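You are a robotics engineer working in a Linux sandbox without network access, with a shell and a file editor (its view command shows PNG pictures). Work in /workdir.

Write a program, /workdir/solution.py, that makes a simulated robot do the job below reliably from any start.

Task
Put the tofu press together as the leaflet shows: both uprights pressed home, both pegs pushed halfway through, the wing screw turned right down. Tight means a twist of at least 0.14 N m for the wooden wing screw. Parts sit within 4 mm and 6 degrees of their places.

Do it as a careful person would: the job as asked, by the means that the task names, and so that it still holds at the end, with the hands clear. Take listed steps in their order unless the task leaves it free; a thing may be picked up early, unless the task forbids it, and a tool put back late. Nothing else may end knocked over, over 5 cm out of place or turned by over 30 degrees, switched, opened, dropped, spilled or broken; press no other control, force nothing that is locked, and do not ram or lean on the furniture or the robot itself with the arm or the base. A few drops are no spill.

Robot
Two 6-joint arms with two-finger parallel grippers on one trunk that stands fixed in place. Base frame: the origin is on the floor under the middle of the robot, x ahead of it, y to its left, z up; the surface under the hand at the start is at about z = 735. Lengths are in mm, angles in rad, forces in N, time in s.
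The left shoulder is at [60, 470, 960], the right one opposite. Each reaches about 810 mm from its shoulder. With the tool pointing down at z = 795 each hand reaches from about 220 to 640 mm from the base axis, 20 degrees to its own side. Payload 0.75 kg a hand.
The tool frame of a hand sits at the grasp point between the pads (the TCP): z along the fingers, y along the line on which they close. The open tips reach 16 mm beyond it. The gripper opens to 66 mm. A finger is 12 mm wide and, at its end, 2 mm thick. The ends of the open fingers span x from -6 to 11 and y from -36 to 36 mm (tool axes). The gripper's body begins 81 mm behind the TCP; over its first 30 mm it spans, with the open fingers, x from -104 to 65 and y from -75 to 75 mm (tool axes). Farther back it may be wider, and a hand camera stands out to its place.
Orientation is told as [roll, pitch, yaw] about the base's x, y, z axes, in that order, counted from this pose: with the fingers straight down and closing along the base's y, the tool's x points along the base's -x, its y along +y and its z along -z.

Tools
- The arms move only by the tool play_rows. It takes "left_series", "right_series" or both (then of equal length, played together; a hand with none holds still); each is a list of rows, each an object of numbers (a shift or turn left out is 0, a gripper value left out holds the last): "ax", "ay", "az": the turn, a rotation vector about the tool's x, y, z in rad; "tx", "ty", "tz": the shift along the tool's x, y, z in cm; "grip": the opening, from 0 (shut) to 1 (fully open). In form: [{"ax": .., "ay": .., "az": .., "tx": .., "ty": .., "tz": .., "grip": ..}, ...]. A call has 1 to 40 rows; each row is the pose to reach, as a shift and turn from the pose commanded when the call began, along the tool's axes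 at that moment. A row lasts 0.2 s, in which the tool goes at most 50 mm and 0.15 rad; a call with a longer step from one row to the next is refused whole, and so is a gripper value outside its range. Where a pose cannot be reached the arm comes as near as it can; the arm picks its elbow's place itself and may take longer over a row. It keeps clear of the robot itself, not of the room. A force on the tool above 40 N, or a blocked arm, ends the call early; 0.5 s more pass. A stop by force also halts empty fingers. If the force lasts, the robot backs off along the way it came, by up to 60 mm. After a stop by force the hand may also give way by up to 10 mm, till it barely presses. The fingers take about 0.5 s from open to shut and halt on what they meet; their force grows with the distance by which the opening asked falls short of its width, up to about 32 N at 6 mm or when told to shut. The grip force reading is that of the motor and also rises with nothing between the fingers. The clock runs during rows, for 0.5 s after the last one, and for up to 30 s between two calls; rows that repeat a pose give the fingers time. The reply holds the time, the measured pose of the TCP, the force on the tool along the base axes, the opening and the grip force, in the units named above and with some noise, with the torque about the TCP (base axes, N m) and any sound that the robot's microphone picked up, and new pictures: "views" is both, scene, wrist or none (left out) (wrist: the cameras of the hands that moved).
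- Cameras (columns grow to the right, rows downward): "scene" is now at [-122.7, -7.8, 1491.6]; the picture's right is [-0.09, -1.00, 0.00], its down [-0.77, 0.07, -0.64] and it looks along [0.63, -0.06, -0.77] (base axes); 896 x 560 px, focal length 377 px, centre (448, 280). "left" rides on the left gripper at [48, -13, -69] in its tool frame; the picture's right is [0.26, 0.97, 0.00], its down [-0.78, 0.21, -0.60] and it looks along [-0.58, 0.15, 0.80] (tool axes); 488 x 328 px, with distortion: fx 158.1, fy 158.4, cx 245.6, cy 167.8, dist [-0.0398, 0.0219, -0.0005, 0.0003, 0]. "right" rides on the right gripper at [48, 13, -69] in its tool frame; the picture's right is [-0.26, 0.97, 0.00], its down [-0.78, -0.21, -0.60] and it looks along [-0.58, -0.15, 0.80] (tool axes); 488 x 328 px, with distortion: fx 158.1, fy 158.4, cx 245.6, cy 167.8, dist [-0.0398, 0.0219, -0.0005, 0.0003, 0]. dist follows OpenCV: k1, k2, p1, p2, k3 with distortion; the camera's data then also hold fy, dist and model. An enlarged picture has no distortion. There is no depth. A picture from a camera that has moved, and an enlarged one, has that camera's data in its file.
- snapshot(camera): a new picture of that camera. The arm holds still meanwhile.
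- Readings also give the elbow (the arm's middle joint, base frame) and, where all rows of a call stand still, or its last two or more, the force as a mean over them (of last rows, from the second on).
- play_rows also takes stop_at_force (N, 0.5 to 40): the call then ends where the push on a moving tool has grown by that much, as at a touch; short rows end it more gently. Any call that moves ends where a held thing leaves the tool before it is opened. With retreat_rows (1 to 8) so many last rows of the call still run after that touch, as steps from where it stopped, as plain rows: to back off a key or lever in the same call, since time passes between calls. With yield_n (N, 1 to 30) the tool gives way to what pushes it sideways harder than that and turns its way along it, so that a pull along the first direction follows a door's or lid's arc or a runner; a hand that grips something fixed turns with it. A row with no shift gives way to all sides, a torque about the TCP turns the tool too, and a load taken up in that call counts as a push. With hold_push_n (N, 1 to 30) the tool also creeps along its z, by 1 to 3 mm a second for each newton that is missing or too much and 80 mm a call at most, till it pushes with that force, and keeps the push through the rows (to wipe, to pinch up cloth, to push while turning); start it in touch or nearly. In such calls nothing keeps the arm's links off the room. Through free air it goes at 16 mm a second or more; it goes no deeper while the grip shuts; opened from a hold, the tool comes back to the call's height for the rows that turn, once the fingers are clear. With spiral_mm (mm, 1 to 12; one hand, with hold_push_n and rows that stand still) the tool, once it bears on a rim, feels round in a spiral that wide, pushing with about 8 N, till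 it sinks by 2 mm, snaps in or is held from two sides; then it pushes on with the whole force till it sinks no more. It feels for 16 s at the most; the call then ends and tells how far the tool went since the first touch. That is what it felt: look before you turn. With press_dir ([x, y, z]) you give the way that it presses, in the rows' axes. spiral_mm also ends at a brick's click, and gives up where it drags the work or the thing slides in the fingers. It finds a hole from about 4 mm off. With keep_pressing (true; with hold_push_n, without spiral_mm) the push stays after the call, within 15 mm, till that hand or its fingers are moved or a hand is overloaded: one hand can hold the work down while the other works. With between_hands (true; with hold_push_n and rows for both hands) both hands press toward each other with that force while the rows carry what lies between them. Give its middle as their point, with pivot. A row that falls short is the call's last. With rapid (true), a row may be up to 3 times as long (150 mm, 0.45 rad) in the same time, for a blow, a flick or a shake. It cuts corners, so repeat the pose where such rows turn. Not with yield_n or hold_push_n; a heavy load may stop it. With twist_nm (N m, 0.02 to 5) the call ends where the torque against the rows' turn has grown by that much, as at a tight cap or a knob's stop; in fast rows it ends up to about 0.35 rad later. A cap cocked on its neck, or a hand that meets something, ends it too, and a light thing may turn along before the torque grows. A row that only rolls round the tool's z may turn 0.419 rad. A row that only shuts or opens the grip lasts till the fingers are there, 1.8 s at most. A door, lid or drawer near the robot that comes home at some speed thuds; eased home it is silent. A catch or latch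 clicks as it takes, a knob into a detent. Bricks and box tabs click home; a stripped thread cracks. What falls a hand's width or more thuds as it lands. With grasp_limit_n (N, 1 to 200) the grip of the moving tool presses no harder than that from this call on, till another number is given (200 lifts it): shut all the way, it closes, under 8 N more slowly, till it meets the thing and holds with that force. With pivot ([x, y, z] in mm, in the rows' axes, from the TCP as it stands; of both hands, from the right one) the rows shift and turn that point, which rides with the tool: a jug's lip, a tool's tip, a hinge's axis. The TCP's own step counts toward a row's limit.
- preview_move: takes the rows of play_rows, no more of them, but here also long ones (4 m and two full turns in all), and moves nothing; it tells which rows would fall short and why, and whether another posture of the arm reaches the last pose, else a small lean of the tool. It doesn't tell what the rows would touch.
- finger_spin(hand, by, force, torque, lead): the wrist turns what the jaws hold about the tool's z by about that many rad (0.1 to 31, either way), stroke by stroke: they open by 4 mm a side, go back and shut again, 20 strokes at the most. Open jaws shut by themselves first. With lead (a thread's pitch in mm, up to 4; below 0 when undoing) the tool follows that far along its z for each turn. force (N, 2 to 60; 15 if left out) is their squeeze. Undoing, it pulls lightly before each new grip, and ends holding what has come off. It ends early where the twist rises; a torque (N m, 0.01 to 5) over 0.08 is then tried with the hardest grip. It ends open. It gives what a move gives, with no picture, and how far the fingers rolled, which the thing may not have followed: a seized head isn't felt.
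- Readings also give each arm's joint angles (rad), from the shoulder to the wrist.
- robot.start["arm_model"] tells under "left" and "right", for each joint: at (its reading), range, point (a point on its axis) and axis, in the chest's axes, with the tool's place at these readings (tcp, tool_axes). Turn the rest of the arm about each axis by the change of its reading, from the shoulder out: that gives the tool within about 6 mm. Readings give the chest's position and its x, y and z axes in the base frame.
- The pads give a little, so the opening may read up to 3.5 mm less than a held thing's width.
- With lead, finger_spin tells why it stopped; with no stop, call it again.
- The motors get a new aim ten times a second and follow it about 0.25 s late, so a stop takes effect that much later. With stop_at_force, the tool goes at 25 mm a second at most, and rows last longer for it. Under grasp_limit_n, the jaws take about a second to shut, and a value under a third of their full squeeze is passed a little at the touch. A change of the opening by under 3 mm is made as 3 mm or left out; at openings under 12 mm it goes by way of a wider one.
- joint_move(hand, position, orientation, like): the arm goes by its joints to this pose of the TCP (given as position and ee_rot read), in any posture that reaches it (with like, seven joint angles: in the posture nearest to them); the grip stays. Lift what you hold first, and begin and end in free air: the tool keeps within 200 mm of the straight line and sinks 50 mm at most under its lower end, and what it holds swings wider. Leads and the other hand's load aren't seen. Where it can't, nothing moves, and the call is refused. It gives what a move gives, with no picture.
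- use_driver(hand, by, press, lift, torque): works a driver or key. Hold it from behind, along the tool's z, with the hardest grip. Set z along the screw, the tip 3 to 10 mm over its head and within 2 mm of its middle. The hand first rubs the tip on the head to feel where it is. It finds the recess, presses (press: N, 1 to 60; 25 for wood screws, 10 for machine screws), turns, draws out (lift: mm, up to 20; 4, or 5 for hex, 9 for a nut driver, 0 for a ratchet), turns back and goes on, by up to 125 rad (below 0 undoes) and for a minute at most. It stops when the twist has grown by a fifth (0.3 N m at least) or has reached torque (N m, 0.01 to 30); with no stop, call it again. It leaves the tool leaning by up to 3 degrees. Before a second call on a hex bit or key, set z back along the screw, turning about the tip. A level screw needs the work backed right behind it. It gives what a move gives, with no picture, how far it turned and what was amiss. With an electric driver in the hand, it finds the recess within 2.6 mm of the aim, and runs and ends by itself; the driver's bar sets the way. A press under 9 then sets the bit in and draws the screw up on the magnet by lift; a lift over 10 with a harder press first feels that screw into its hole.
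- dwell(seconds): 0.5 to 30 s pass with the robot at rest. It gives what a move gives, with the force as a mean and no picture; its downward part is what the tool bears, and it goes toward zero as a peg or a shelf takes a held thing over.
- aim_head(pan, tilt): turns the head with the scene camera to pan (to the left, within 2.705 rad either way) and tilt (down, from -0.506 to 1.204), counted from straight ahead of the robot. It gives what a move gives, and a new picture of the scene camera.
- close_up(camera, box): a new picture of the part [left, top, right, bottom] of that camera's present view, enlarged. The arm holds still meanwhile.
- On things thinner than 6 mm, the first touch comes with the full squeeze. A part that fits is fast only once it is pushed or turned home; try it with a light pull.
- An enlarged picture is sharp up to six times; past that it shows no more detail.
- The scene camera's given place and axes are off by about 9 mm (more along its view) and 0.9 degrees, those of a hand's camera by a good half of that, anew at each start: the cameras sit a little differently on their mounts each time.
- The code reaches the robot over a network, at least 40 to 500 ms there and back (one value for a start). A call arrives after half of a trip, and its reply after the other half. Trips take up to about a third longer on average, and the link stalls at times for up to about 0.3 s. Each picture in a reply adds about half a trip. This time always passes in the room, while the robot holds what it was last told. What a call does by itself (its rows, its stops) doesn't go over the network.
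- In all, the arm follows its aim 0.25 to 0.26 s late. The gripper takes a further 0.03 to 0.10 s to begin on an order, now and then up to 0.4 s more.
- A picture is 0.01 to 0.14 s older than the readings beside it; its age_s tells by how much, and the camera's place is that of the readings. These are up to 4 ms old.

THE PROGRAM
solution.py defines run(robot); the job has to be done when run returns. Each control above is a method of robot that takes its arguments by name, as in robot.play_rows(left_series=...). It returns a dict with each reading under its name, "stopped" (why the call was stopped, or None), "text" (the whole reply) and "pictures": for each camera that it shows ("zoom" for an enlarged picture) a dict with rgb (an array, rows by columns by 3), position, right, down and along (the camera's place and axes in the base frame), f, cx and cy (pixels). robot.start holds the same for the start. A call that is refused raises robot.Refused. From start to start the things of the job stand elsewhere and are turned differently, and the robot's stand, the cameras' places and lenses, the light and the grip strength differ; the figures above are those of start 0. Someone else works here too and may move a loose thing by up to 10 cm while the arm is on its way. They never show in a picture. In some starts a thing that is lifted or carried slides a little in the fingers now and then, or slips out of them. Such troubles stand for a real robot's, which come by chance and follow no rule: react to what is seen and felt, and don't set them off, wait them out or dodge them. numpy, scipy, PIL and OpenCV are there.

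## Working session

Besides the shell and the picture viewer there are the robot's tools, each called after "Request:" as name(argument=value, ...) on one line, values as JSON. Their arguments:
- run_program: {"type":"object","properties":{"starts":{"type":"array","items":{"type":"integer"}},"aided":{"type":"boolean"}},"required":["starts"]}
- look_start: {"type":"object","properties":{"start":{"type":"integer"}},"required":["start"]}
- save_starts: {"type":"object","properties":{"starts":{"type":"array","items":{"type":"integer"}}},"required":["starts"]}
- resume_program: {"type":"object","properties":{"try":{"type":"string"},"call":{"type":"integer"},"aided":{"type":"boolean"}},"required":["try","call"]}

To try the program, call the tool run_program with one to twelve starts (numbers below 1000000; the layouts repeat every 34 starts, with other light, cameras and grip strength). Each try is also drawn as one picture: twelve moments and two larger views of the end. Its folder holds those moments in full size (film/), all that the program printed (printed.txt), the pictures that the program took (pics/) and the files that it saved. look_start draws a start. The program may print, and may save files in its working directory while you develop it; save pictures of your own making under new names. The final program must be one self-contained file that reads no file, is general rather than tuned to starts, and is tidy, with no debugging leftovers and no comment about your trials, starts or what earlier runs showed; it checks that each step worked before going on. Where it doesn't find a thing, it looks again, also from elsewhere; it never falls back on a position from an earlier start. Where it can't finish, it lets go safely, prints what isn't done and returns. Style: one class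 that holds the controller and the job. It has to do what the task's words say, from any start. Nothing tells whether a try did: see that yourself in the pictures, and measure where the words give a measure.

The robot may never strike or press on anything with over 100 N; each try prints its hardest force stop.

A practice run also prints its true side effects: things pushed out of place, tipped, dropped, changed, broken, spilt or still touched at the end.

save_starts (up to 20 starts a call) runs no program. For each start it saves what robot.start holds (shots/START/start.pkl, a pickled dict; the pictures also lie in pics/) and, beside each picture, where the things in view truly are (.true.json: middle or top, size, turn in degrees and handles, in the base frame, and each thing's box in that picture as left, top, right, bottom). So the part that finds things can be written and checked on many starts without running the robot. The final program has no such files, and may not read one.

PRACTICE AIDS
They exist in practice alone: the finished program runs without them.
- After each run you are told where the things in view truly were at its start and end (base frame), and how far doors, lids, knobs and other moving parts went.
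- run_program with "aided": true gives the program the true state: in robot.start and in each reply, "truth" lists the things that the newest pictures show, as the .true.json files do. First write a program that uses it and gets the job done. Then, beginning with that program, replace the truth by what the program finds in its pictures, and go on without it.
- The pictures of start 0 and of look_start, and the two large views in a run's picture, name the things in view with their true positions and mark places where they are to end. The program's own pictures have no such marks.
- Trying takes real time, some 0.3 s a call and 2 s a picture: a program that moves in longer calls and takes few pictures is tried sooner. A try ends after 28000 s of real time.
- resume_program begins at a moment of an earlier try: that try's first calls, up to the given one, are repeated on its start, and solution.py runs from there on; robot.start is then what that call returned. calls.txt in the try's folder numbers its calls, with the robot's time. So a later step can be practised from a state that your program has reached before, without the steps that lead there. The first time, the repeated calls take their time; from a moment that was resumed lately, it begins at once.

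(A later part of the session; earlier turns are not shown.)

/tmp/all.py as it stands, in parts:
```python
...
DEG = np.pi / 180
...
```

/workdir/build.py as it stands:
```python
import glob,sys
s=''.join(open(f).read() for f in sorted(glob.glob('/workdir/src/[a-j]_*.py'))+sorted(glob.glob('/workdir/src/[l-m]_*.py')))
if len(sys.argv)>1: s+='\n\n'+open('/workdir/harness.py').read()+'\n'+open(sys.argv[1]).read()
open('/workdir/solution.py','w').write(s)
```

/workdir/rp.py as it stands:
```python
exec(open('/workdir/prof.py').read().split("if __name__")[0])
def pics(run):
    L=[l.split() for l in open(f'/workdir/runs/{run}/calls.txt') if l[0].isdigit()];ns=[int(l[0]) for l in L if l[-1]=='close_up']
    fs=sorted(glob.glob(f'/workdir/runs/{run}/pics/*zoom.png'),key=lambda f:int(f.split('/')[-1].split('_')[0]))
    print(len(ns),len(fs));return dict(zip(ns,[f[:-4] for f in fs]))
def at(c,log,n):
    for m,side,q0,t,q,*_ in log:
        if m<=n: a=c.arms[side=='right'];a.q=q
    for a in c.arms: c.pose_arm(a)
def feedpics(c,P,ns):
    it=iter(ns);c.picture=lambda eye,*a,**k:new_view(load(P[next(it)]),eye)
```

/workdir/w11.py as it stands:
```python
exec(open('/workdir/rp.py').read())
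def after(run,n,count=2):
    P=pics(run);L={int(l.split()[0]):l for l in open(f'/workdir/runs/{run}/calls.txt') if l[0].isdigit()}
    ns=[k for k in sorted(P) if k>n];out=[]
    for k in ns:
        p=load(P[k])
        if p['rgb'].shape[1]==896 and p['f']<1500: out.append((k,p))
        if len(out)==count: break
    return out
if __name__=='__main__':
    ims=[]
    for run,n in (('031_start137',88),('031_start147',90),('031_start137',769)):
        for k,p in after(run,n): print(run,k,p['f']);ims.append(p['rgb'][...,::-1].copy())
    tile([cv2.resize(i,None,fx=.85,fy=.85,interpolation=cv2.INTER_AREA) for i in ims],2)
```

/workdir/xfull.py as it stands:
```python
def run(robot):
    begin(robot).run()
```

```bash
cd /workdir; head -20 runs/038_start189/printed.txt | cut -c1-200; ls runs | tail -3; python3 build.py xfull.py; python3 -c "import ast;ast.parse(open('solution.py').read())"
```

```text
## left peg
== ck 478 fetched t=0 real=2
  look 482 all 0.88 base 0.97 0.1/0.0 | tool 0.9/0.1 | upright 0.0/0.1 0.88 | peg 0.4/0.2 0.94
  settle 484 x2 False tol 0.6 miss 1.4
  look 486 all 0.89 base 0.96 0.1/0.0 | tool 0.4/0.1 | upright 0.0/0.0 0.93 | peg 0.4/0.2 0.92
  feed 493 55.1/0.5 52.6/0.4 49.6/0.4 48.3/0.9 45.8/0.1 45.3/0.0 F [-3.4  5.3  2.2]
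  look 495 all 0.89 base 0.97 0.3/0.0 | tool 0.1/0.0 | upright 0.1/0.1 0.95 | peg 0.7/0.5 0.96
  feed 501 45.7/0.7 36.0/0.1 32.2/0.6 29.9/0.3 27.2/0.7 24.7/0.5 21.6/0.4 F [-2.9  5.4  3.4]
  look 503 all 0.91 base 0.37 0.1/0.0 | tool 0.1/0.0 | upright 0.1/0.1 0.94 | peg 0.5/0.3 0.97
  feed 508 22.1/0.6 12.4/0.5 3.5/0.9 1.9/0.9 0.9/0.2 0.3/0.1 F [-5.2  7.8  3.5]
  look 510 all 0.92 base 0.00 0.1/0.0 | tool 0.2/0.0 | upright 0.1/0.1 0.94 | peg 1.2/1.9 0.97
 held left peg: out -0.2 lag -0.1 aside 1.0 askew 1.8
  look 515 all 0.92 base 0.99 0.0/0.0 | peg 0.5/0.2 0.98
  look 516 all 0.91 base 0.99 0.0/0.0 | peg 0.0/0.1 0.98 | upright 0.1/0.2 0.96
 DONE left peg: out -0.6 lag -0.6 aside 0.3 askew 0.2
== ck 516  t=831.7 real=75
## right peg
  plan peg right cost 9.4 way 0.0 direct False w8.0 pad [0. 0. 9.] tilt 0 (3.4s)
  look 519 all 0.88 base 0.95 0.1/0.0 | tool 0.5/0.1 | peg 0.3/0.2 0.97
  look 522 all 0.87 base 0.95 0.0/0.0 | tool 0.2/0.0 | peg 0.1/0.0 0.98
036_start209
037_start187
038_start189
```

Request:
run_program(starts=[221,231,204,207])

```text
start 221: the program ran to its end; ended at 617 s after 408 calls; force stops 0; side effects: none; picture: runs/039_start221/film.png
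truly, at the start (base frame, mm): long mould side middle [575.0, 270.0, 780.0], turned -90.0 degrees; short mould side middle [460.0, 270.0, 777.0], turned -90.0 degrees; locking peg middle [335.0, -230.0, 761.0], turned -90.0 degrees; long mould side middle [520.0, 270.0, 780.0], turned -90.0 degrees; short mould side middle [405.0, 270.0, 777.0], turned -90.0 degrees; locking peg middle [335.0, -285.0, 761.0], turned -90.0 degrees; pressing plate middle [449.0, -282.0, 766.0], turned -99.0 degrees; pressure block middle [380.0, -479.0, 775.0], turned 133.0 degrees; press beam middle [572.0, -344.0, 759.0], turned -100.0 degrees; press upright middle [281.0, 370.0, 760.0], turned 128.0 degrees; press upright middle [244.0, 234.0, 751.0], turned 178.0 degrees; wooden wing screw middle [313.0, -499.0, 749.0], turned 92.0 degrees; tofu press board middle [440.0, -30.0, 753.0], turned -90.0 degrees; tofu press base middle [490.0, -30.0, 759.0], turned -90.0 degrees; tea cloth middle [713.0, 405.0, 754.0], its own corners [[748.0, 460.0, 736.0], [735.0, 341.0, 736.0], [698.0, 419.0, 776.0], [701.0, 518.0, 736.0]], 24% lying open; tofu press leaflet middle [744.0, -22.0, 868.0], turned -90.0 degrees
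truly, at the end (base frame, mm): long mould side middle [440.0, -30.0, 798.0], turned -90.0 degrees; short mould side middle [490.0, 35.0, 801.0], turned 0.0 degrees; locking peg middle [335.0, -230.0, 761.0], turned -90.0 degrees; long mould side middle [541.0, -30.0, 798.0], turned -90.0 degrees; short mould side middle [490.0, -96.0, 801.0], turned 180.0 degrees; locking peg middle [335.0, -285.0, 761.0], turned -90.0 degrees; pressing plate middle [488.0, -32.0, 790.0], turned -90.0 degrees; pressure block middle [489.0, -31.0, 809.0], turned -102.0 degrees; press beam middle [572.0, -344.0, 759.0], turned -100.0 degrees; press upright middle [490.0, 78.0, 824.0], turned 90.0 degrees; press upright middle [244.0, 234.0, 751.0], turned 178.0 degrees; wooden wing screw middle [313.0, -499.0, 749.0], turned 92.0 degrees; five-dot tile middle [289.0, 660.0, 740.0], turned 0.0 degrees; one-bamboo tile middle [319.0, 660.0, 740.0], turned 0.0 degrees; six-dot tile middle [258.0, 660.0, 740.0], turned -1.0 degrees; four-dot tile middle [350.0, 660.0, 740.0], turned -1.0 degrees
 that could be taken
== ck 362 trouble t=531.0 real=695
  best_match 364 base 0.77
  find 365 upright [228.  237.1 750.5] [-0. -1. -0.] 0.94
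  look 368 all 0.63 base 0.39 0.7/0.2 | tool 0.5/0.1
  look 375 all 0.63 base 0.62 0.3/0.0 | tool 0.7/0.5
  plan upright left cost inf way 0.0 direct True w32.0 pad [  0.   0. -38.] tilt 90 (0.2s)
  forget upright
right upright: no upright is in sight that could be taken
== ck 379 trouble t=571.6 real=723
  best_match 381 base 0.77
  find 382 upright [228.1 237.1 750.4] [-0. -1. -0.] 0.94
  plan upright left cost inf way 0.0 direct True w32.0 pad [  0.   0. -38.] tilt 90 (0.2s)
  forget upright
right upright: no upright is in sight that could be taken
== ck 382 trouble t=571.6 real=730
  best_match 384 base 0.77
  find 385 upright [228.1 237.1 750.4] [-0. -1. -0.] 0.94
  plan upright left cost inf way 0.0 direct True w32.0 pad [  0.   0. -38.] tilt 90 (0.2s)
  forget upright
right upright: no upright is in sight that could be taken
== ck 385 trouble t=571.6 real=738
  best_match 387 base 0.77
  find 388 upright [228.1 237.1 750.4] [-0. -1. -0.] 0.94
  plan upright left cost inf way 0.0 direct True w32.0 pad [  0.   0. -38.] tilt 90 (0.2s)
  forget upright
right upright: no upright is in sight that could be taken
== ck 388 trouble t=571.6 real=748
  best_match 390 base 0.77
  find 391 upright [228.1 237.1 750.4] [-0. -1. -0.] 0.94
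  look 394 all 0.60 base 0.38 0.5/0.2 | tool 0.6/0.1
  look 401 all 0.63 base 0.62 0.1/0.0 | tool 0.6/0.4
  plan upright left cost inf way 0.0 direct True w32.0 pad [  0.   0. -38.] tilt 90 (0.3s)
  forget upright
right upright: no upright is in sight that could be taken
== ck 405 trouble t=612.4 real=775
  best_match 407 base 0.77
  find 408 upright [228.  237.1 750.5] [-0. -1. -0.] 0.94
  plan upright left cost inf way 0.0 direct True w32.0 pad [  0.   0. -38.] tilt 90 (0.2s)
  forget upright
right upright: no upright is in sight that could be taken
the right upright could not be fitted
Not done: right upright, beam, left peg, right peg, wing screw
 END far long side: out -0.6 lag -0.5 aside 1.0 askew 0.2
 END near long side: out -0.9 lag -0.8 aside 1.4 askew 0.1
 END left short side: out -0.9 lag -0.5 aside 1.9 askew 1.2
 END right short side: out -0.3 lag -0.0 aside 0.9 askew 0.8
 END plate: out -0.5 lag -0.5 aside 1.3 askew 0.2
 END block: out -0.3 lag 0.1 aside 0.3 askew 1.1
 END left upright: out -0.2 lag -0.1 aside 1.0 askew 0.2
base [474.9 -25.1 771.1] 0.4 t=612.4 calls 408 real=784

start 231: the program ran to its end; ended at 1384 s after 787 calls; force stops 1, the hardest at 45 N; side effects: none; picture: runs/039_start231/film.png
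truly, at the start (base frame, mm): long mould side middle [575.0, 320.0, 780.0], turned -90.0 degrees; short mould side middle [460.0, 320.0, 777.0], turned -90.0 degrees; locking peg middle [335.0, -180.0, 761.0], turned -90.0 degrees; long mould side middle [520.0, 320.0, 780.0], turned -90.0 degrees; short mould side middle [405.0, 320.0, 777.0], turned -90.0 degrees; locking peg middle [335.0, -235.0, 761.0], turned -90.0 degrees; pressing plate middle [306.0, -22.0, 766.0], turned 33.0 degrees; pressure block middle [395.0, -429.0, 775.0], turned 180.0 degrees; press beam middle [568.0, -285.0, 759.0], turned -90.0 degrees; press upright middle [242.0, 317.0, 752.0], turned 180.0 degrees; press upright middle [360.0, 302.0, 760.0], turned 92.0 degrees; wooden wing screw middle [323.0, -449.0, 749.0], turned 83.0 degrees; tofu press board middle [440.0, 20.0, 753.0], turned -90.0 degrees; tofu press base middle [490.0, 20.0, 759.0], turned -90.0 degrees; four-bamboo tile middle [381.0, 710.0, 740.0], turned -1.0 degrees; three-dot tile middle [411.0, 710.0, 740.0], turned 1.0 degrees
truly, at the end (base frame, mm): long mould side middle [440.0, 21.0, 798.0], turned -90.0 degrees; short mould side middle [490.0, -45.0, 801.0], turned 0.0 degrees; locking peg middle [489.0, 128.0, 876.0], turned 89.0 degrees; long mould side middle [540.0, 20.0, 798.0], turned -90.0 degrees; short mould side middle [491.0, 85.0, 801.0], turned 180.0 degrees; locking peg middle [488.0, -88.0, 876.0], turned -91.0 degrees; pressing plate middle [492.0, 19.0, 790.0], turned 89.0 degrees; pressure block middle [492.0, 19.0, 809.0], turned -89.0 degrees; press beam middle [490.0, 21.0, 859.0], turned -90.0 degrees; press upright middle [491.0, 128.0, 824.0], turned 89.0 degrees; press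 upright middle [490.0, -88.0, 824.0], turned 90.0 degrees; wooden wing screw middle [490.0, 21.0, 873.0], turned 103.0 degrees; five-dot tile middle [289.0, 710.0, 740.0], turned 0.0 degrees; one-bamboo tile middle [320.0, 710.0, 740.0], turned 0.0 degrees; six-dot tile middle [259.0, 710.0, 740.0], turned -1.0 degrees; four-dot tile middle [350.0, 710.0, 740.0], turned -1.0 degrees
13 halted False out 1.0 head 42 base 0.3 Tz 0.05 gap 52.9
  look 762 all 0.84 base 0.98 0.1/0.1 | tool 0.7/0.2 | wing screw 0.1/0.5 0.85
  stroke 763 8 halted False out 0.9 head 33 base 0.2 Tz 0.19 gap 52.9
  look 765 all 0.83 base 0.98 0.1/0.0 | tool 0.4/0.2 | wing screw 0.1/0.1 0.77
  stroke 766 8 halted False out 0.9 head 26 base 0.2 Tz 0.29 gap 52.9
  look 768 all 0.83 base 0.98 0.1/0.0 | tool 0.4/0.1 | wing screw 0.1/0.5 0.74
  stroke 769 7 halted False out 0.9 head 20 base 0.2 Tz 0.38 gap 52.9
  look 771 all 0.82 base 0.98 0.1/0.0 | tool 0.4/0.1 | wing screw 0.1/0.3 0.79
  stroke 772 5 halted False out 0.9 head 15 base 0.2 Tz 0.40 gap 52.9
  look 774 all 0.82 base 0.98 0.1/0.0 | tool 0.3/0.1 | wing screw 0.1/0.3 0.78
  stroke 775 5 halted False out 0.9 head 12 base 0.2 Tz 0.88 gap 52.9
  look 779 all 0.86 base 0.99 0.1/0.0 | tool 0.4/0.1 | wing screw 0.1/2.2 0.89 | beam 0.1/0.1 0.91
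 DONE wing screw: out 0.8 lag 0.9 aside 0.1 askew 0.1
== ck 779  t=1370.8 real=1693
## left peg
  look 783 all 0.85 base 1.00 0.1/0.0 | peg 1.0/0.5 0.98
  look 784 all 0.85 base 0.99 0.0/0.0 | peg 0.0/0.0 0.99 | upright 0.0/0.0 0.93
 DONE left peg: out 1.2 lag 1.2 aside 0.2 askew 0.5
== ck 784  t=1381.8 real=1703
## right peg
  look 785 all 0.84 base 0.99 0.1/0.0 | peg 1.5/0.4 0.98
  look 786 all 0.84 base 0.98 0.1/0.0 | peg 0.0/0.0 0.97 | upright 0.1/0.1 0.86
 DONE right peg: out 1.5 lag 1.5 aside 0.1 askew 0.4
== ck 786  t=1381.8 real=1706
  look 787 all 0.93 base 0.98 0.1/0.0 | long side 0.0/0.0 0.00 | long side 0.2/0.2 0.97 | short side 0.9/0.5 0.85 | short side 0.4/0.7 0.84 | plate 0.1/0.0 0.99 | block 0.2/0.1 0.94 | upright 0.0/0.1 0.93 | upright 0.1/0.1 0.86 | beam 0.4/0.2 0.99 | peg 0.2/0.1 0.99 | peg 0.1/0.1 0.98 | wing screw 0.4/0.2 0.83
The tofu press is put together.
 END far long side: out -0.3 lag -0.2 aside 0.9 askew 0.2
 END near long side: out -0.5 lag -0.5 aside 0.3 askew 0.1
 END left short side: out 0.4 lag 1.9 aside 1.2 askew 1.3
 END right short side: out -0.3 lag -0.3 aside 0.9 askew 0.4
 END plate: out 0.0 lag 0.5 aside 1.0 askew 0.4
 END block: out 0.6 lag 0.9 aside 0.3 askew 0.8
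 END left upright: out -0.2 lag -0.2 aside 0.2 askew 0.1
 END right upright: out 0.1 lag 0.1 aside 0.2 askew 0.3
 END beam: out 0.1 lag 0.4 aside 0.6 askew 0.4
 END left peg: out 1.0 lag 1.1 aside 0.2 askew 0.5
 END right peg: out 1.4 lag 1.4 aside 0.2 askew 0.5
 END wing screw: out 0.6 lag 0.6 aside 0.1 askew 0.1
base [487.5  28.6 771.1] 0.1 t=1381.8 calls 787 real=1707

start 204: the program ran to its end; ended at 1650 s after 880 calls; force stops 0; side effects: none; picture: runs/039_start204/film.png
truly, at the start (base frame, mm): long mould side middle [625.0, 220.0, 780.0], turned -90.0 degrees; short mould side middle [510.0, 220.0, 777.0], turned -90.0 degrees; locking peg middle [385.0, -280.0, 761.0], turned -90.0 degrees; long mould side middle [570.0, 220.0, 780.0], turned -90.0 degrees; short mould side middle [455.0, 220.0, 777.0], turned -90.0 degrees; locking peg middle [385.0, -335.0, 761.0], turned -90.0 degrees; pressing plate middle [362.0, -115.0, 766.0], turned -117.0 degrees; pressure block middle [472.0, -423.0, 775.0], turned 100.0 degrees; press beam middle [618.0, -385.0, 759.0], turned -90.0 degrees; press upright middle [398.0, 259.0, 818.0], turned -83.0 degrees; press upright middle [297.0, 164.0, 753.0], turned -180.0 degrees; wooden wing screw middle [442.0, -488.0, 762.0], turned -122.0 degrees; tofu press board middle [490.0, -80.0, 753.0], turned -90.0 degrees; tofu press base middle [540.0, -80.0, 759.0], turned -90.0 degrees; tea cloth middle [763.0, 355.0, 754.0], its own corners [[798.0, 410.0, 736.0], [785.0, 291.0, 736.0], [748.0, 369.0, 776.0], [751.0, 468.0, 736.0]], 24% lying open; four-bamboo tile middle [430.0, 610.0, 740.0], turned -1.0 degrees
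truly, at the end (base frame, mm): long mould side middle [492.0, -82.0, 798.0], turned -89.0 degrees; short mould side middle [540.0, -16.0, 801.0], turned 1.0 degrees; locking peg middle [543.0, 28.0, 876.0], turned 90.0 degrees; long mould side middle [592.0, -80.0, 798.0], turned -89.0 degrees; short mould side middle [543.0, -146.0, 801.0], turned -180.0 degrees; locking peg middle [544.0, -188.0, 876.0], turned -89.0 degrees; pressing plate middle [543.0, -80.0, 790.0], turned -89.0 degrees; pressure block middle [543.0, -80.0, 809.0], turned 32.0 degrees; press beam middle [543.0, -81.0, 859.0], turned -89.0 degrees; press upright middle [541.0, 27.0, 824.0], turned -90.0 degrees; press upright middle [544.0, -188.0, 824.0], turned -89.0 degrees; wooden wing screw middle [543.0, -81.0, 873.0], turned 101.0 degrees; six-dot tile middle [308.0, 610.0, 740.0], turned -1.0 degrees; seven-dot tile middle [278.0, 610.0, 740.0], turned 0.0 degrees; five-dot tile middle [339.0, 610.0, 740.0], turned 0.0 degrees; nine-dot tile middle [248.0, 610.0, 740.0], turned 0.0 degrees
lse out 1.0 head 40 base 1.3 Tz 0.01 gap 52.8
  look 855 all 0.85 base 0.98 0.1/0.0 | tool 0.3/0.1 | wing screw 0.1/0.3 0.74
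  stroke 856 8 halted False out 0.9 head 33 base 1.4 Tz 0.10 gap 52.8
  look 858 all 0.89 base 0.97 0.1/0.1 | tool 0.3/0.1 | wing screw 0.1/0.1 0.72
  stroke 859 8 halted False out 0.8 head 26 base 1.3 Tz 0.22 gap 52.8
  look 861 all 0.87 base 0.98 0.1/0.0 | tool 0.4/0.2 | wing screw 0.1/0.3 0.71
  stroke 862 8 halted False out 0.8 head 19 base 1.3 Tz 0.31 gap 52.8
  look 864 all 0.87 base 0.98 0.2/0.0 | tool 0.4/0.1 | wing screw 0.1/0.1 0.74
  stroke 865 6 halted False out 0.7 head 13 base 1.3 Tz 0.37 gap 52.8
  look 867 all 0.88 base 0.98 0.1/0.0 | tool 0.1/0.1 | wing screw 0.1/0.0 0.75
  stroke 868 6 halted False out 0.7 head 9 base 1.3 Tz 0.73 gap 53.0
  look 872 all 0.91 base 0.99 0.4/0.3 | tool 0.2/0.0 | wing screw 0.0/2.7 0.87 | beam 0.3/0.1 0.93
 DONE wing screw: out 0.7 lag 0.7 aside 0.3 askew 0.0
== ck 872  t=1635.3 real=1982
## left peg
  look 876 all 0.92 base 0.98 0.0/0.0 | peg 1.2/0.5 0.97
  look 877 all 0.91 base 0.98 0.0/0.0 | peg 0.1/0.1 0.98 | upright 0.1/0.0 0.96
 DONE left peg: out -1.5 lag -1.4 aside 0.4 askew 0.4
== ck 877  t=1646.5 real=1992
## right peg
  look 878 all 0.93 base 1.00 0.0/0.0 | peg 0.6/0.3 0.96
  look 879 all 0.93 base 1.00 0.0/0.0 | peg 0.0/0.1 0.96 | upright 0.1/0.0 0.94
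 DONE right peg: out -0.7 lag -0.7 aside 0.1 askew 0.3
== ck 879  t=1646.5 real=1995
  look 880 all 0.95 base 0.98 0.0/0.0 | long side 0.0/0.0 0.23 | long side 0.1/0.1 0.97 | short side 0.6/0.3 0.90 | short side 0.2/0.2 0.91 | plate 0.2/0.0 1.00 | block 0.1/0.1 0.95 | upright 0.1/0.1 0.97 | upright 0.1/0.1 0.96 | beam 0.3/0.1 0.99 | peg 0.3/0.1 0.98 | peg 0.1/0.2 0.97 | wing screw 0.0/0.1 0.84
The tofu press is put together.
 END far long side: out -0.5 lag -0.2 aside 0.6 askew 0.6
 END near long side: out -0.6 lag -0.5 aside 0.6 askew 0.3
 END left short side: out -0.3 lag -0.2 aside 0.7 askew 0.8
 END right short side: out -0.6 lag -0.5 aside 0.4 askew 0.3
 END plate: out -0.4 lag 0.1 aside 0.9 askew 0.5
 END block: out 0.2 lag 0.6 aside 0.8 askew 1.1
 END left upright: out -0.3 lag -0.3 aside 0.1 askew 0.1
 END right upright: out -0.3 lag -0.2 aside 0.3 askew 1.0
 END beam: out 0.2 lag 0.7 aside 0.8 askew 0.3
 END left peg: out -1.7 lag -1.7 aside 0.4 askew 0.5
 END right peg: out -0.8 lag -0.8 aside 0.2 askew 0.3
 END wing screw: out 0.7 lag 0.7 aside 0.5 askew 0.1
base [541.5 -70.5 771.3] 1.0 t=1646.5 calls 880 real=1997

start 207: the program ran to its end; ended at 1712 s after 998 calls; force stops 0; side effects: none; picture: runs/039_start207/film.png
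truly, at the start (base frame, mm): long mould side middle [625.0, 220.0, 780.0], turned -90.0 degrees; short mould side middle [510.0, 220.0, 777.0], turned -90.0 degrees; locking peg middle [385.0, -280.0, 761.0], turned -90.0 degrees; long mould side middle [570.0, 220.0, 780.0], turned -90.0 degrees; short mould side middle [455.0, 220.0, 777.0], turned -90.0 degrees; locking peg middle [385.0, -335.0, 761.0], turned -90.0 degrees; pressing plate middle [505.0, -325.0, 766.0], turned -90.0 degrees; pressure block middle [468.0, -587.0, 757.0], turned -178.0 degrees; press beam middle [618.0, -385.0, 759.0], turned -90.0 degrees; press upright middle [294.0, 339.0, 751.0], turned 180.0 degrees; press upright middle [340.0, 231.0, 760.0], turned 118.0 degrees; wooden wing screw middle [344.0, -427.0, 762.0], turned 78.0 degrees; tofu press board middle [490.0, -80.0, 753.0], turned -90.0 degrees; tofu press base middle [540.0, -80.0, 759.0], turned -90.0 degrees
truly, at the end (base frame, mm): long mould side middle [509.0, -82.0, 798.0], turned -85.0 degrees; short mould side middle [565.0, -141.0, 801.0], turned -174.0 degrees; locking peg middle [548.0, 29.0, 876.0], turned 95.0 degrees; long mould side middle [608.0, -72.0, 798.0], turned -84.0 degrees; short mould side middle [552.0, -12.0, 801.0], turned 6.0 degrees; locking peg middle [569.0, -184.0, 876.0], turned -85.0 degrees; pressing plate middle [560.0, -77.0, 790.0], turned -85.0 degrees; pressure block middle [560.0, -77.0, 809.0], turned -156.0 degrees; press beam middle [558.0, -78.0, 859.0], turned -85.0 degrees; press upright middle [548.0, 30.0, 824.0], turned 95.0 degrees; press upright middle [568.0, -185.0, 824.0], turned 95.0 degrees; wooden wing screw middle [558.0, -78.0, 873.0], turned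 95.0 degrees; six-dot tile middle [308.0, 610.0, 740.0], turned -1.0 degrees; seven-dot tile middle [278.0, 610.0, 740.0], turned 0.0 degrees; five-dot tile middle [339.0, 610.0, 740.0], turned 0.0 degrees; nine-dot tile middle [248.0, 610.0, 740.0], turned 0.0 degrees
 gap 52.9
  look 962 all 0.75 base 0.97 0.3/0.1 | tool 0.5/0.3 | wing screw 0.0/0.0 0.27
  stroke 963 5 halted False out -1.6 head 1 base 5.7 Tz 0.56 gap 52.9
  look 965 all 0.78 base 0.97 0.1/0.0 | tool 0.1/0.1 | wing screw 0.0/0.0 0.28
  stroke 966 3 halted False out -1.6 head -1 base 5.7 Tz 0.79 gap 52.9
  look 970 all 0.84 base 0.97 0.5/0.3 | tool 0.4/0.1 | wing screw 0.1/6.0 0.59 | beam 0.4/0.2 0.81
 DONE wing screw: out -1.6 lag -1.6 aside 0.4 askew 0.1
== ck 970  t=1664.3 real=2079
## left peg
  look 974 all 0.83 base 0.94 0.0/0.0 | peg 0.9/0.2 0.97
  look 975 all 0.84 base 0.98 0.0/0.0 | peg 0.1/0.1 0.98 | upright 0.1/0.0 0.92
 DONE left peg: out -0.6 lag -0.6 aside 0.5 askew 0.1
== ck 975  t=1674.9 real=2089
## right peg
  look 976 all 0.84 base 0.99 0.0/0.0 | peg 1.9/0.4 0.96
  look 977 all 0.84 base 0.99 0.0/0.0 | peg 0.1/0.1 0.97 | upright 0.0/0.0 0.97
 PUSH right peg: out -2.1 lag -2.1 aside 0.6 askew 0.3
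  look 981 all 0.83 base 0.99 0.0/0.0 | tool 0.8/0.1 | peg 0.1/0.0 0.98
  look 985 all 0.84 base 0.99 0.0/0.0 | tool 0.2/0.0 | peg 0.0/0.0 0.97
  grasp 988 right w8.0 gap 7.3 F32.8 tilt 30
  settle 991 x3 False tol 1.0 miss 1.7
 held right peg: out -1.1 lag -1.1 aside 1.1 askew 0.3
  look 996 all 0.85 base 0.99 0.2/0.1 | peg 0.5/0.1 0.96
  look 997 all 0.84 base 0.99 0.1/0.0 | peg 0.1/0.1 0.97 | upright 0.0/0.0 0.97
 DONE right peg: out -1.4 lag -1.4 aside 0.5 askew 0.2
== ck 997  t=1710.7 real=2124
  look 998 all 0.93 base 0.95 0.1/0.0 | long side 0.0/0.0 0.12 | long side 0.2/0.1 0.97 | short side 0.1/0.5 0.95 | short side 0.3/0.3 0.93 | plate 0.0/0.0 0.93 | block 0.2/0.3 0.90 | upright 0.2/0.2 0.90 | upright 0.1/0.1 0.97 | beam 0.9/0.1 0.97 | peg 0.1/0.2 0.98 | peg 0.1/0.1 0.98 | wing screw 0.3/2.1 0.53
The tofu press is put together.
 END far long side: out -0.8 lag -0.6 aside 0.7 askew 0.2
 END near long side: out -1.0 lag -0.9 aside 1.3 askew 0.2
 END left short side: out -0.5 lag -0.2 aside 0.4 askew 0.6
 END right short side: out -1.0 lag -0.9 aside 0.7 askew 0.3
 END plate: out -0.7 lag -0.1 aside 0.8 askew 0.6
 END block: out 0.0 lag 0.2 aside 0.7 askew 0.5
 END left upright: out -0.5 lag -0.4 aside 0.5 askew 0.2
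 END right upright: out -0.3 lag -0.2 aside 0.3 askew 0.8
 END beam: out -0.6 lag 0.1 aside 0.3 askew 0.7
 END left peg: out -0.7 lag -0.7 aside 0.5 askew 0.2
 END right peg: out -1.4 lag -1.4 aside 0.6 askew 0.3
 END wing screw: out -1.6 lag -1.6 aside 0.8 askew 0.3
base [562.3 -65.6 771.2] 5.3 t=1710.7 calls 998 real=2125
```

```bash
cd /workdir; for r in 221 231 204 207; do echo "=== $r"; grep -nE "^[a-z].*: |STOPPED|LAY|forget|TAMP|PUSH|^  base" runs/039_start$r/printed.txt | cut -c1-220 | head -14; awk '/^  look/{split($7,a,"/"); if (a[1]>1.5) print}' runs/039_start$r/printed.txt | cut -c1-170; done; cat > w31.py <<'EOF'
exec(open('/workdir/w11.py').read().split("\nif __name__")[0])
import glob,re
np.set_printoptions(precision=1,suppress=True,linewidth=200)
for run in ('039_start221','039_start231','039_start204','039_start207'):
    ns=sorted(int(re.findall(r'ck_(\d+)',f)[0]) for f in glob.glob(f'runs/{run}/ck_*'))
    for n in (ns[0],ns[12]):
        c=ck(f'{run}/ck_{n}.pkl');print(run,n,c.base.local[:3,3],*[(a.error[6:9],a.error[:6]/DEG) for a in c.arms])
EOF
export OMP_NUM_THREADS=1 OPENBLAS_NUM_THREADS=1; python3 w31.py
```

```text
=== 221
13:  base [476.4 -25.  771. ] [ 0.1 -0.1  0.3 -2.2  0.7  4.8] [ 0.2 -0.2  0.3  1.2 -0.3  2.4]
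155:  forget upright
156:right upright: no upright is in sight that could be taken
161:  forget upright
162:right upright: no upright is in sight that could be taken
167:  forget upright
168:right upright: no upright is in sight that could be taken
173:  forget upright
174:right upright: no upright is in sight that could be taken
181:  forget upright
182:right upright: no upright is in sight that could be taken
187:  forget upright
188:right upright: no upright is in sight that could be taken
193:  forget upright
=== 231
13:  base [487.2  28.4 771. ] [-0.  -0.2  0.3 -1.6 -0.6 -0. ] [-0.1 -0.2  0.2  1.3 -0.4  2. ]
246:   STOPPED 546 play_rows stopped in row 4 (right hand): the force on the tool passed its limit at 45 N (the readings are from after the stop); the commanded pose is now the measured one
247:wing screw: the right arm was stopped: stopped in row 4 (right hand): the force on the tool passed its limit at 45 N (the readings are from after the stop); the commanded pose is now the measured one
=== 204
13:  base [539.4 -70.1 771. ] [-0.4 -0.2  0.2  0.5  1.3 -1.9] [ 0.6  0.   0.2 -2.2  1.2  2.8]
45:   STOPPED 102 play_rows stopped in row 11 (left hand): the held thing left the tool; the commanded pose is now the measured one
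46:near long side: the left arm was stopped: stopped in row 11 (left hand): the held thing left the tool; the commanded pose is now the measured one
48:  forget long side
264: PUSH right peg: out 27.1 lag 27.1 aside 0.6 askew 1.1
272: PUSH right peg: out 4.3 lag 4.3 aside 0.3 askew 0.1
297:wing screw: the wing screw is not clearly seen in its place
  look 612 all 0.91 base 1.00 3.9/1.3 | peg 2.3/0.7 0.55
=== 207
13:  base [544.4 -68.1 771. ] [ 1.   0.5 -0.6 -5.2 -0.6  4. ] [-0.7  0.1 -0.1  2.2  1.5  1.5]
253: PUSH right peg: out 26.7 lag 26.8 aside 0.5 askew 1.4
262: PUSH right peg: out 22.2 lag 22.5 aside 0.5 askew 3.1
271: PUSH right peg: out 5.4 lag 5.4 aside 0.5 askew 0.1
288:   STOPPED 683 play_rows stopped in row 15 (right hand): the held thing left the tool; the commanded pose is now the measured one
289:wing screw: the right arm was stopped: stopped in row 15 (right hand): the held thing left the tool; the commanded pose is now the measured one
291:  forget wing screw
427: PUSH right peg: out -2.1 lag -2.1 aside 0.6 askew 0.3
  look 629 all 0.91 base 0.87 13.6/4.1 | peg 3.6/1.8 0.61
  look 650 all 0.71 base 0.88 5.0/0.8 | peg 4.6/0.2 0.97
039_start221 34 [476.4 -25.  771. ] (array([-14.2,  -0.4,  -0.9]), array([ 0.1, -0.1,  0.3, -2.2,  0.7,  4.8])) (array([-9.7,  1.2,  1.2]), array([ 0.2, -0.2,  0.3,  1.2, -0.3,  2.4]))
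039_start221 307 [475.6 -25.1 771.1] (array([-12.9,   0.6,   0.5]), array([ 0.3,  0.1,  0.1, -2.3,  0.9,  5. ])) (array([-13.7,   2.8,  -0.8]), array([-0.4,  0. , -0.3,  1.4,  0.1,  1.7]))
039_start231 34 [487.2  28.4 771. ] (array([-7.8,  1.7, -0.5]), array([-0. , -0.2,  0.3, -1.6, -0.6, -0. ])) (array([-1.5,  5.9, -0.3]), array([-0.1, -0.2,  0.2,  1.3, -0.4,  2. ]))
039_start231 283 [487.2  28.2 771. ] (array([-8.5,  4.9,  0.3]), array([ 0.2,  0.2, -0.2, -1.7, -0.8,  0.2])) (array([-2.8,  5.2,  0.1]), array([-0.1,  0.1, -0.3,  1.2, -0.2,  2. ]))
039_start204 34 [539.4 -70.1 771. ] (array([ 0.5,  6.8, -0.7]), array([-0.4, -0.2,  0.2,  0.5,  1.3, -1.9])) (array([ 4.2, 12. , -0.4]), array([ 0.6,  0. ,  0.2, -2.2,  1.2,  2.8]))
039_start204 311 [539.1 -70.  771. ] (array([-0.5,  9.6,  1.2]), array([-0.3,  0.4, -0.6,  0.5,  1.3, -1.9])) (array([ 5.2, 10.1, -2. ]), array([ 0.9, -0. , -0.1, -2.1,  1.6,  3. ]))
039_start207 34 [544.4 -68.1 771. ] (array([-5.5,  3.6, -1.3]), array([ 1. ,  0.5, -0.6, -5.2, -0.6,  4. ])) (array([8.4, 9.9, 0.4]), array([-0.7,  0.1, -0.1,  2.2,  1.5,  1.5]))
039_start207 324 [544.3 -68.  771. ] (array([-0.9,  7.7,  0.2]), array([ 1.4,  0.6, -0.7, -5. , -0.5,  4.5])) (array([10. ,  8.6, -0.9]), array([-0.5, -0.1,  0.1,  2.3,  1.5,  1.5]))
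```

```bash
cd /workdir; sed -n 232,256p runs/039_start231/printed.txt | cut -c1-200; echo; sed -n 243,312p runs/039_start207/printed.txt | cut -c1-200; echo; sed -n 260,304p runs/039_start204/printed.txt | cut -c1-200; grep -n "trunk\|guard" src/*.py
```

```text
  look 516 all 0.90 base 0.97 0.5/0.0 | tool 0.3/0.1 | upright 0.2/0.1 0.87 | peg 0.6/1.0 0.93
  feed 522 46.4/0.3 35.2/1.8 31.2/1.2 28.6/1.5 26.2/1.4 24.6/1.9 22.3/1.3 F [-6.1  8.4  3.6]
  look 524 all 0.92 base 0.96 0.2/0.0 | tool 0.4/0.0 | upright 0.4/0.2 0.90 | peg 0.6/0.8 0.96
  feed 527 22.3/0.5 11.1/1.0 1.2/1.1 0.8/1.2 F [-2.   2.9 -2.3]
  look 529 all 0.93 base 0.94 0.1/0.0 | tool 0.4/0.0 | upright 0.1/0.3 0.89 | peg 0.7/1.7 0.98
 held right peg: out 0.7 lag 0.8 aside 0.5 askew 1.7
  look 535 all 0.89 base 0.98 0.1/0.0 | peg 0.7/1.4 0.98
  look 536 all 0.90 base 0.98 0.0/0.0 | peg 0.0/0.1 0.98 | upright 0.1/0.1 0.88
 DONE right peg: out 0.0 lag 0.1 aside 0.4 askew 1.4
== ck 536  t=860.5 real=1066
## wing screw
  plan wing screw right cost 6.4 way 0.0 direct True w28.0 pad [0.  0.  4.3] tilt 19 (0.3s)
  look 540 all 0.76 base 0.00 0.0/0.0 | tool 0.8/0.0 | wing screw 4.1/0.4 0.74
  look 543 all 0.76 base 0.00 0.0/0.0 | tool 0.3/0.0 | wing screw 0.2/0.1 0.75
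   STOPPED 546 play_rows stopped in row 4 (right hand): the force on the tool passed its limit at 45 N (the readings are from after the stop); the commanded pose is now the measured one
wing screw: the right arm was stopped: stopped in row 4 (right hand): the force on the tool passed its limit at 45 N (the readings are from after the stop); the commanded pose is now the measured one
== ck 546 trouble t=877.0 real=1082
  best_match 551 base 0.86
  plan wing screw right cost 9.3 way 4 direct True w28.0 pad [0.  0.  4.3] tilt 4 (0.5s)
  look 555 all 0.69 base 0.00 0.0/0.0 | tool 0.7/0.0 | wing screw 0.7/1.5 0.65
  look 559 all 0.77 base 0.00 0.0/0.0 | tool 0.9/0.1 | wing screw 0.4/0.2 0.75
  settle 562 x3 True tol 1.0 miss 0.8
  grasp 563 right w28.0 gap 26.6 F33.0 tilt 16
  look 566 all 0.74 base 0.00 0.0/0.0 | tool 0.3/0.1 | wing screw 0.4/9.7 0.80
== ck 566 fetched t=910.9 real=1117

  look 586 all 0.88 base 0.66 0.1/0.0 | tool 0.3/0.1 | upright 0.0/0.0 0.98 | peg 0.3/0.1 0.95
  look 589 all 0.87 base 0.65 0.0/0.0 | tool 0.2/0.1 | upright 0.0/0.0 0.99 | peg 0.1/0.1 0.96
  settle 592 x3 True tol 0.6 miss 0.5
  feed 596 55.0/0.4 52.3/1.3 49.8/2.5 47.1/2.4 44.0/2.4 F [-10.2  -5.3   1.7]
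  look 598 all 0.88 base 0.78 0.2/0.0 | tool 0.4/0.1 | upright 0.0/0.1 0.99 | peg 0.3/1.5 0.95
  feed 603 44.2/2.9 32.7/2.6 30.7/2.5 29.8/2.3 28.4/1.2 25.3/1.5 F [-9.4 -4.5  1.8]
  look 605 all 0.89 base 0.88 0.1/0.0 | tool 0.4/0.1 | upright 0.1/0.1 0.99 | peg 0.5/0.8 0.95
 held right peg: out 25.1 lag 25.1 aside 1.1 askew 1.0
  look 610 all 0.96 base 0.98 0.1/0.0 | peg 1.8/1.4 0.98
  look 611 all 0.96 base 0.99 0.0/0.0 | peg 0.0/0.0 0.98 | upright 0.1/0.1 0.95
 PUSH right peg: out 26.7 lag 26.8 aside 0.5 askew 1.4
  look 614 all 0.94 base 0.62 0.0/0.0 | tool 0.6/0.3 | peg 0.2/0.2 0.92
  look 618 all 0.93 base 0.60 0.0/0.0 | tool 0.4/0.2 | peg 0.2/0.2 0.95
  grasp 621 right w8.0 gap 7.3 F32.8 tilt 81
  settle 624 x3 False tol 1.0 miss 1.8
 held right peg: out 1.0 lag 1.1 aside 1.7 askew 0.4
  look 629 all 0.91 base 0.87 13.6/4.1 | peg 3.6/1.8 0.61
  best_match 629 peg 0.99
  look 630 all 0.96 base 0.99 0.0/0.0 | peg 0.3/0.2 0.98 | upright 0.0/0.1 0.97
 PUSH right peg: out 22.2 lag 22.5 aside 0.5 askew 3.1
  look 633 all 0.94 base 0.66 0.0/0.0 | tool 0.5/0.2 | peg 0.1/0.1 0.91
  look 637 all 0.93 base 0.51 0.1/0.0 | tool 0.3/0.1 | peg 0.1/0.1 0.94
  settle 641 x4 True tol 1.0 miss 0.6
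  grasp 642 right w8.0 gap 7.3 F32.5 tilt 81
  settle 645 x3 False tol 1.0 miss 1.4
 held right peg: out 0.6 lag 0.6 aside 1.3 askew 0.2
  look 650 all 0.71 base 0.88 5.0/0.8 | peg 4.6/0.2 0.97
  look 651 all 0.91 base 0.98 0.3/0.6 | peg 0.2/0.1 0.74 | upright 0.2/0.1 0.93
 PUSH right peg: out 5.4 lag 5.4 aside 0.5 askew 0.1
  look 654 all 0.94 base 0.00 0.1/0.1 | tool 0.5/0.1 | peg 0.7/0.4 0.93
  look 657 all 0.95 base 0.09 0.0/0.1 | tool 0.1/0.1 | peg 0.4/0.1 0.96
  grasp 660 right w8.0 gap 7.3 F33.5 tilt 80
 held right peg: out -0.5 lag -0.5 aside 0.7 askew 0.1
  look 666 all 0.95 base 1.00 0.1/0.1 | peg 0.5/0.0 0.96
  look 667 all 0.96 base 1.00 0.0/0.0 | peg 0.1/0.1 0.97 | upright 0.1/0.0 0.97
 DONE right peg: out -0.2 lag -0.2 aside 0.5 askew 0.1
== ck 667  t=1110.9 real=1352
## wing screw
  plan wing screw right cost 2.8 way 0.0 direct True w28.0 pad [0.  0.  4.3] tilt 14 (0.2s)
  look 671 all 0.76 base 0.00 0.0/0.0 | tool 0.5/0.1 | wing screw 2.1/0.4 0.78
  look 674 all 0.77 base 0.00 0.0/0.0 | tool 0.2/0.0 | wing screw 0.1/0.1 0.81
  settle 678 x4 False tol 1.0 miss 4.0
  grasp 679 right w28.0 gap 26.5 F32.7 tilt 14
  look 682 all 0.76 base 0.00 0.0/0.0 | tool 0.3/0.1 | wing screw 1.5/3.3 0.77
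== ck 682 fetched t=1132.2 real=1385
   STOPPED 683 play_rows stopped in row 15 (right hand): the held thing left the tool; the commanded pose is now the measured one
wing screw: the right arm was stopped: stopped in row 15 (right hand): the held thing left the tool; the commanded pose is now the measured one
== ck 683 trouble t=1137.7 real=1390
  forget wing screw
  best_match 687 base 0.85
  find 688 wing screw [ 438.6 -457.7  761.3] [ 0.9  0.5 -0.1] 0.59
  plan wing screw right cost 3.1 way 0.0 direct True w28.0 pad [0.  0.  4.3] tilt 8 (0.2s)
  look 692 all 0.77 base 0.00 0.0/0.0 | tool 0.4/0.0 | wing screw 2.7/7.2 0.72
  look 696 all 0.75 base 0.00 0.0/0.0 | tool 0.2/0.0 | wing screw 0.1/0.1 0.71
  settle 700 x4 False tol 1.0 miss 1.6
  grasp 701 right w28.0 gap 26.5 F32.5 tilt 9
  look 704 all 0.79 base 0.00 0.0/0.0 | tool 0.2/0.1 | wing screw 4.5/5.0 0.80
== ck 704 fetched t=1169.3 real=1426
  look 708 all 0.92 base 0.95 0.1/0.0 | tool 0.5/0.1 | beam 0.0/0.1 0.97 | wing screw 1.2/1.1 0.83
  settle 710 x2 False tol 0.8 miss 1.6
  look 712 all 0.92 base 0.97 0.0/0.0 | tool 0.2/0.1 | beam 0.1/0.1 0.97 | wing screw 0.2/0.3 0.82
  feed 716 38.0/0.7 31.7/0.5 26.6/1.0 F [-5.6 -6.5  5.2]
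  look 718 all 0.92 base 0.97 0.1/0.0 | tool 0.3/0.0 | beam 0.0/0.2 0.96 | wing screw 0.2/0.5 0.86
  feed 720 26.8/1.2 19.8/0.3 19.6/1.4 F [-10.2 -10.7   8. ]
  look 722 all 0.92 base 0.95 0.6/0.0 | tool 0.3/0.1 | beam 0.1/0.2 0.96 | wing screw 0.3/0.3 0.85
 held wing screw: out 19.6 lag 19.7 aside 0.7 askew 0.4
  look 726 all 0.91 base 0.97 0.0/0.0 | tool 0.1/0.1 | wing screw 0.5/0.4 0.84 | beam 0.0/0.1 0.96
== ck 726 wind t=1201.1 real=1472
  look 731 all 0.91 base 0.93 0.1/0.0 | tool 0.2/0.2 | wing screw 0.1/0.6 0.84
  grasp 734 right w15.0 gap 12.8 F33.0 tilt 40

  look 590 all 0.92 base 0.99 0.1/0.0 | tool 0.2/0.1 | upright 0.2/0.2 0.91 | peg 0.3/1.1 0.96
 held right peg: out 25.8 lag 25.9 aside 1.0 askew 1.1
  look 595 all 0.96 base 1.00 0.2/0.0 | peg 1.4/1.1 0.99
  look 596 all 0.96 base 1.00 0.1/0.0 | peg 0.0/0.0 0.99 | upright 0.1/0.1 0.97
 PUSH right peg: out 27.1 lag 27.1 aside 0.6 askew 1.1
  look 599 all 0.95 base 0.99 0.0/0.0 | tool 0.5/0.3 | peg 0.1/0.1 0.93
  look 603 all 0.95 base 0.30 0.1/0.0 | tool 0.2/0.1 | peg 0.1/0.1 0.96
  grasp 605 right w8.0 gap 7.4 F28.0 tilt 80
 held right peg: out -0.5 lag -0.5 aside 1.0 askew 0.2
  look 612 all 0.91 base 1.00 3.9/1.3 | peg 2.3/0.7 0.55
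  best_match 612 peg 0.97
  look 613 all 0.94 base 0.99 0.0/0.0 | peg 0.8/0.2 0.91 | upright 0.1/0.0 0.95
 PUSH right peg: out 4.3 lag 4.3 aside 0.3 askew 0.1
  look 616 all 0.95 base 0.00 0.0/0.0 | tool 0.4/0.1 | peg 0.1/0.1 0.95
  look 619 all 0.94 base 0.00 0.0/0.0 | tool 0.2/0.0 | peg 0.1/0.1 0.95
  grasp 622 right w8.0 gap 7.4 F27.8 tilt 80
 held right peg: out 0.2 lag 0.2 aside 0.4 askew 0.2
  look 628 all 0.95 base 1.00 0.0/0.0 | peg 0.3/0.1 0.96
  look 629 all 0.95 base 1.00 0.0/0.0 | peg 0.0/0.1 0.96 | upright 0.0/0.0 0.95
 DONE right peg: out -0.1 lag -0.1 aside 0.1 askew 0.1
== ck 629  t=1102.6 real=1344
## wing screw
  plan wing screw right cost 3.1 way 0.0 direct True w28.0 pad [0.  0.  4.3] tilt 10 (0.2s)
  look 633 all 0.74 base 0.00 0.0/0.0 | tool 0.8/0.1 | wing screw 2.6/1.3 0.71
  look 636 all 0.75 base 0.00 0.0/0.0 | tool 0.4/0.1 | wing screw 0.2/0.9 0.76
  settle 639 x3 True tol 1.0 miss 1.3
  grasp 640 right w28.0 gap 26.0 F27.9 tilt 9
  look 643 all 0.77 base 0.00 0.0/0.0 | tool 0.5/0.0 | wing screw 7.5/13.5 0.75
== ck 643 fetched t=1127.1 real=1377
  look 647 all 0.92 base 1.00 0.0/0.0 | tool 0.3/0.1 | beam 0.1/0.1 0.98 | wing screw 0.8/0.4 0.62
  look 651 all 0.92 base 1.00 0.1/0.0 | tool 0.3/0.1 | beam 0.1/0.1 0.98 | wing screw 5.4/5.1 0.74
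  feed 655 37.1/0.1 31.8/0.2 27.9/0.0 F [-6.5 -8.8  4.7]
  look 657 all 0.93 base 0.99 0.1/0.0 | tool 0.2/0.1 | beam 0.1/0.1 0.99 | wing screw 0.4/0.7 0.66
  feed 659 27.8/0.2 20.1/0.6 19.9/0.4 F [-6.4 -9.3  5.8]
  look 661 all 0.92 base 1.00 0.1/0.0 | tool 0.2/0.0 | beam 0.5/0.2 0.97 | wing screw 5.6/6.2 0.72
 held wing screw: out 17.3 lag 18.3 aside 5.2 askew 6.5
  look 665 all 0.88 base 0.99 0.0/0.0 | tool 0.2/0.0 | wing screw 2.6/0.3 0.52 | beam 0.1/0.0 0.97
wing screw: the wing screw is not clearly seen in its place
== ck 665 trouble t=1166.6 real=1435
  best_match 669 base 0.84
  best_match 670 wing screw 0.87
  look 671 all 0.93 base 1.00 0.2/0.0 | wing screw 0.3/0.7 0.87 | beam 0.1/0.1 0.98
== ck 671 wind t=1176.6 real=1452
  look 675 all 0.90 base 0.99 0.1/0.0 | tool 0.7/0.1 | wing screw 0.6/0.4 0.80
  look 678 all 0.90 base 1.00 0.0/0.0 | tool 0.3/0.1 | wing screw 0.2/0.1 0.81
src/c_parts.py:181:def trunk_shape(shoulders):
src/c_parts.py:189:def guard_shape():
src/c_parts.py:190:    """The room before the trunk into which the robot does not let its arms go."""
src/h_arm.py:14:        self.trunk = frame(pose(), shape=trunk_shape([arm.shoulder for arm in self.arms]))
src/h_arm.py:15:        self.guard = frame(pose(), shape=guard_shape())
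src/h_arm.py:200:        nodes = [self.trunk, self.guard, self.table, self.board, self.base] + self.parts
src/i_see.py:5:        return [self.trunk, self.board, self.base] + self.parts + [n for a in self.arms for n in [a.tool] + a.links]
src/j_plan.py:56:    def guard_costs(self, arm, tools, openings):
src/j_plan.py:57:        """What it costs to come near the robot's body, which it guards by its own readings. That
src/j_plan.py:60:        room = hand_room(read, openings, solids_of([self.guard]), 30.0)
src/j_plan.py:70:        costs[some] += self.guard_costs(arm, at[some], opening_for(kind, way)[some])
src/l_job.py:5:        """Settles at a pose. It will do if the robot, to guard its body, halts the hand just short of it."""
```

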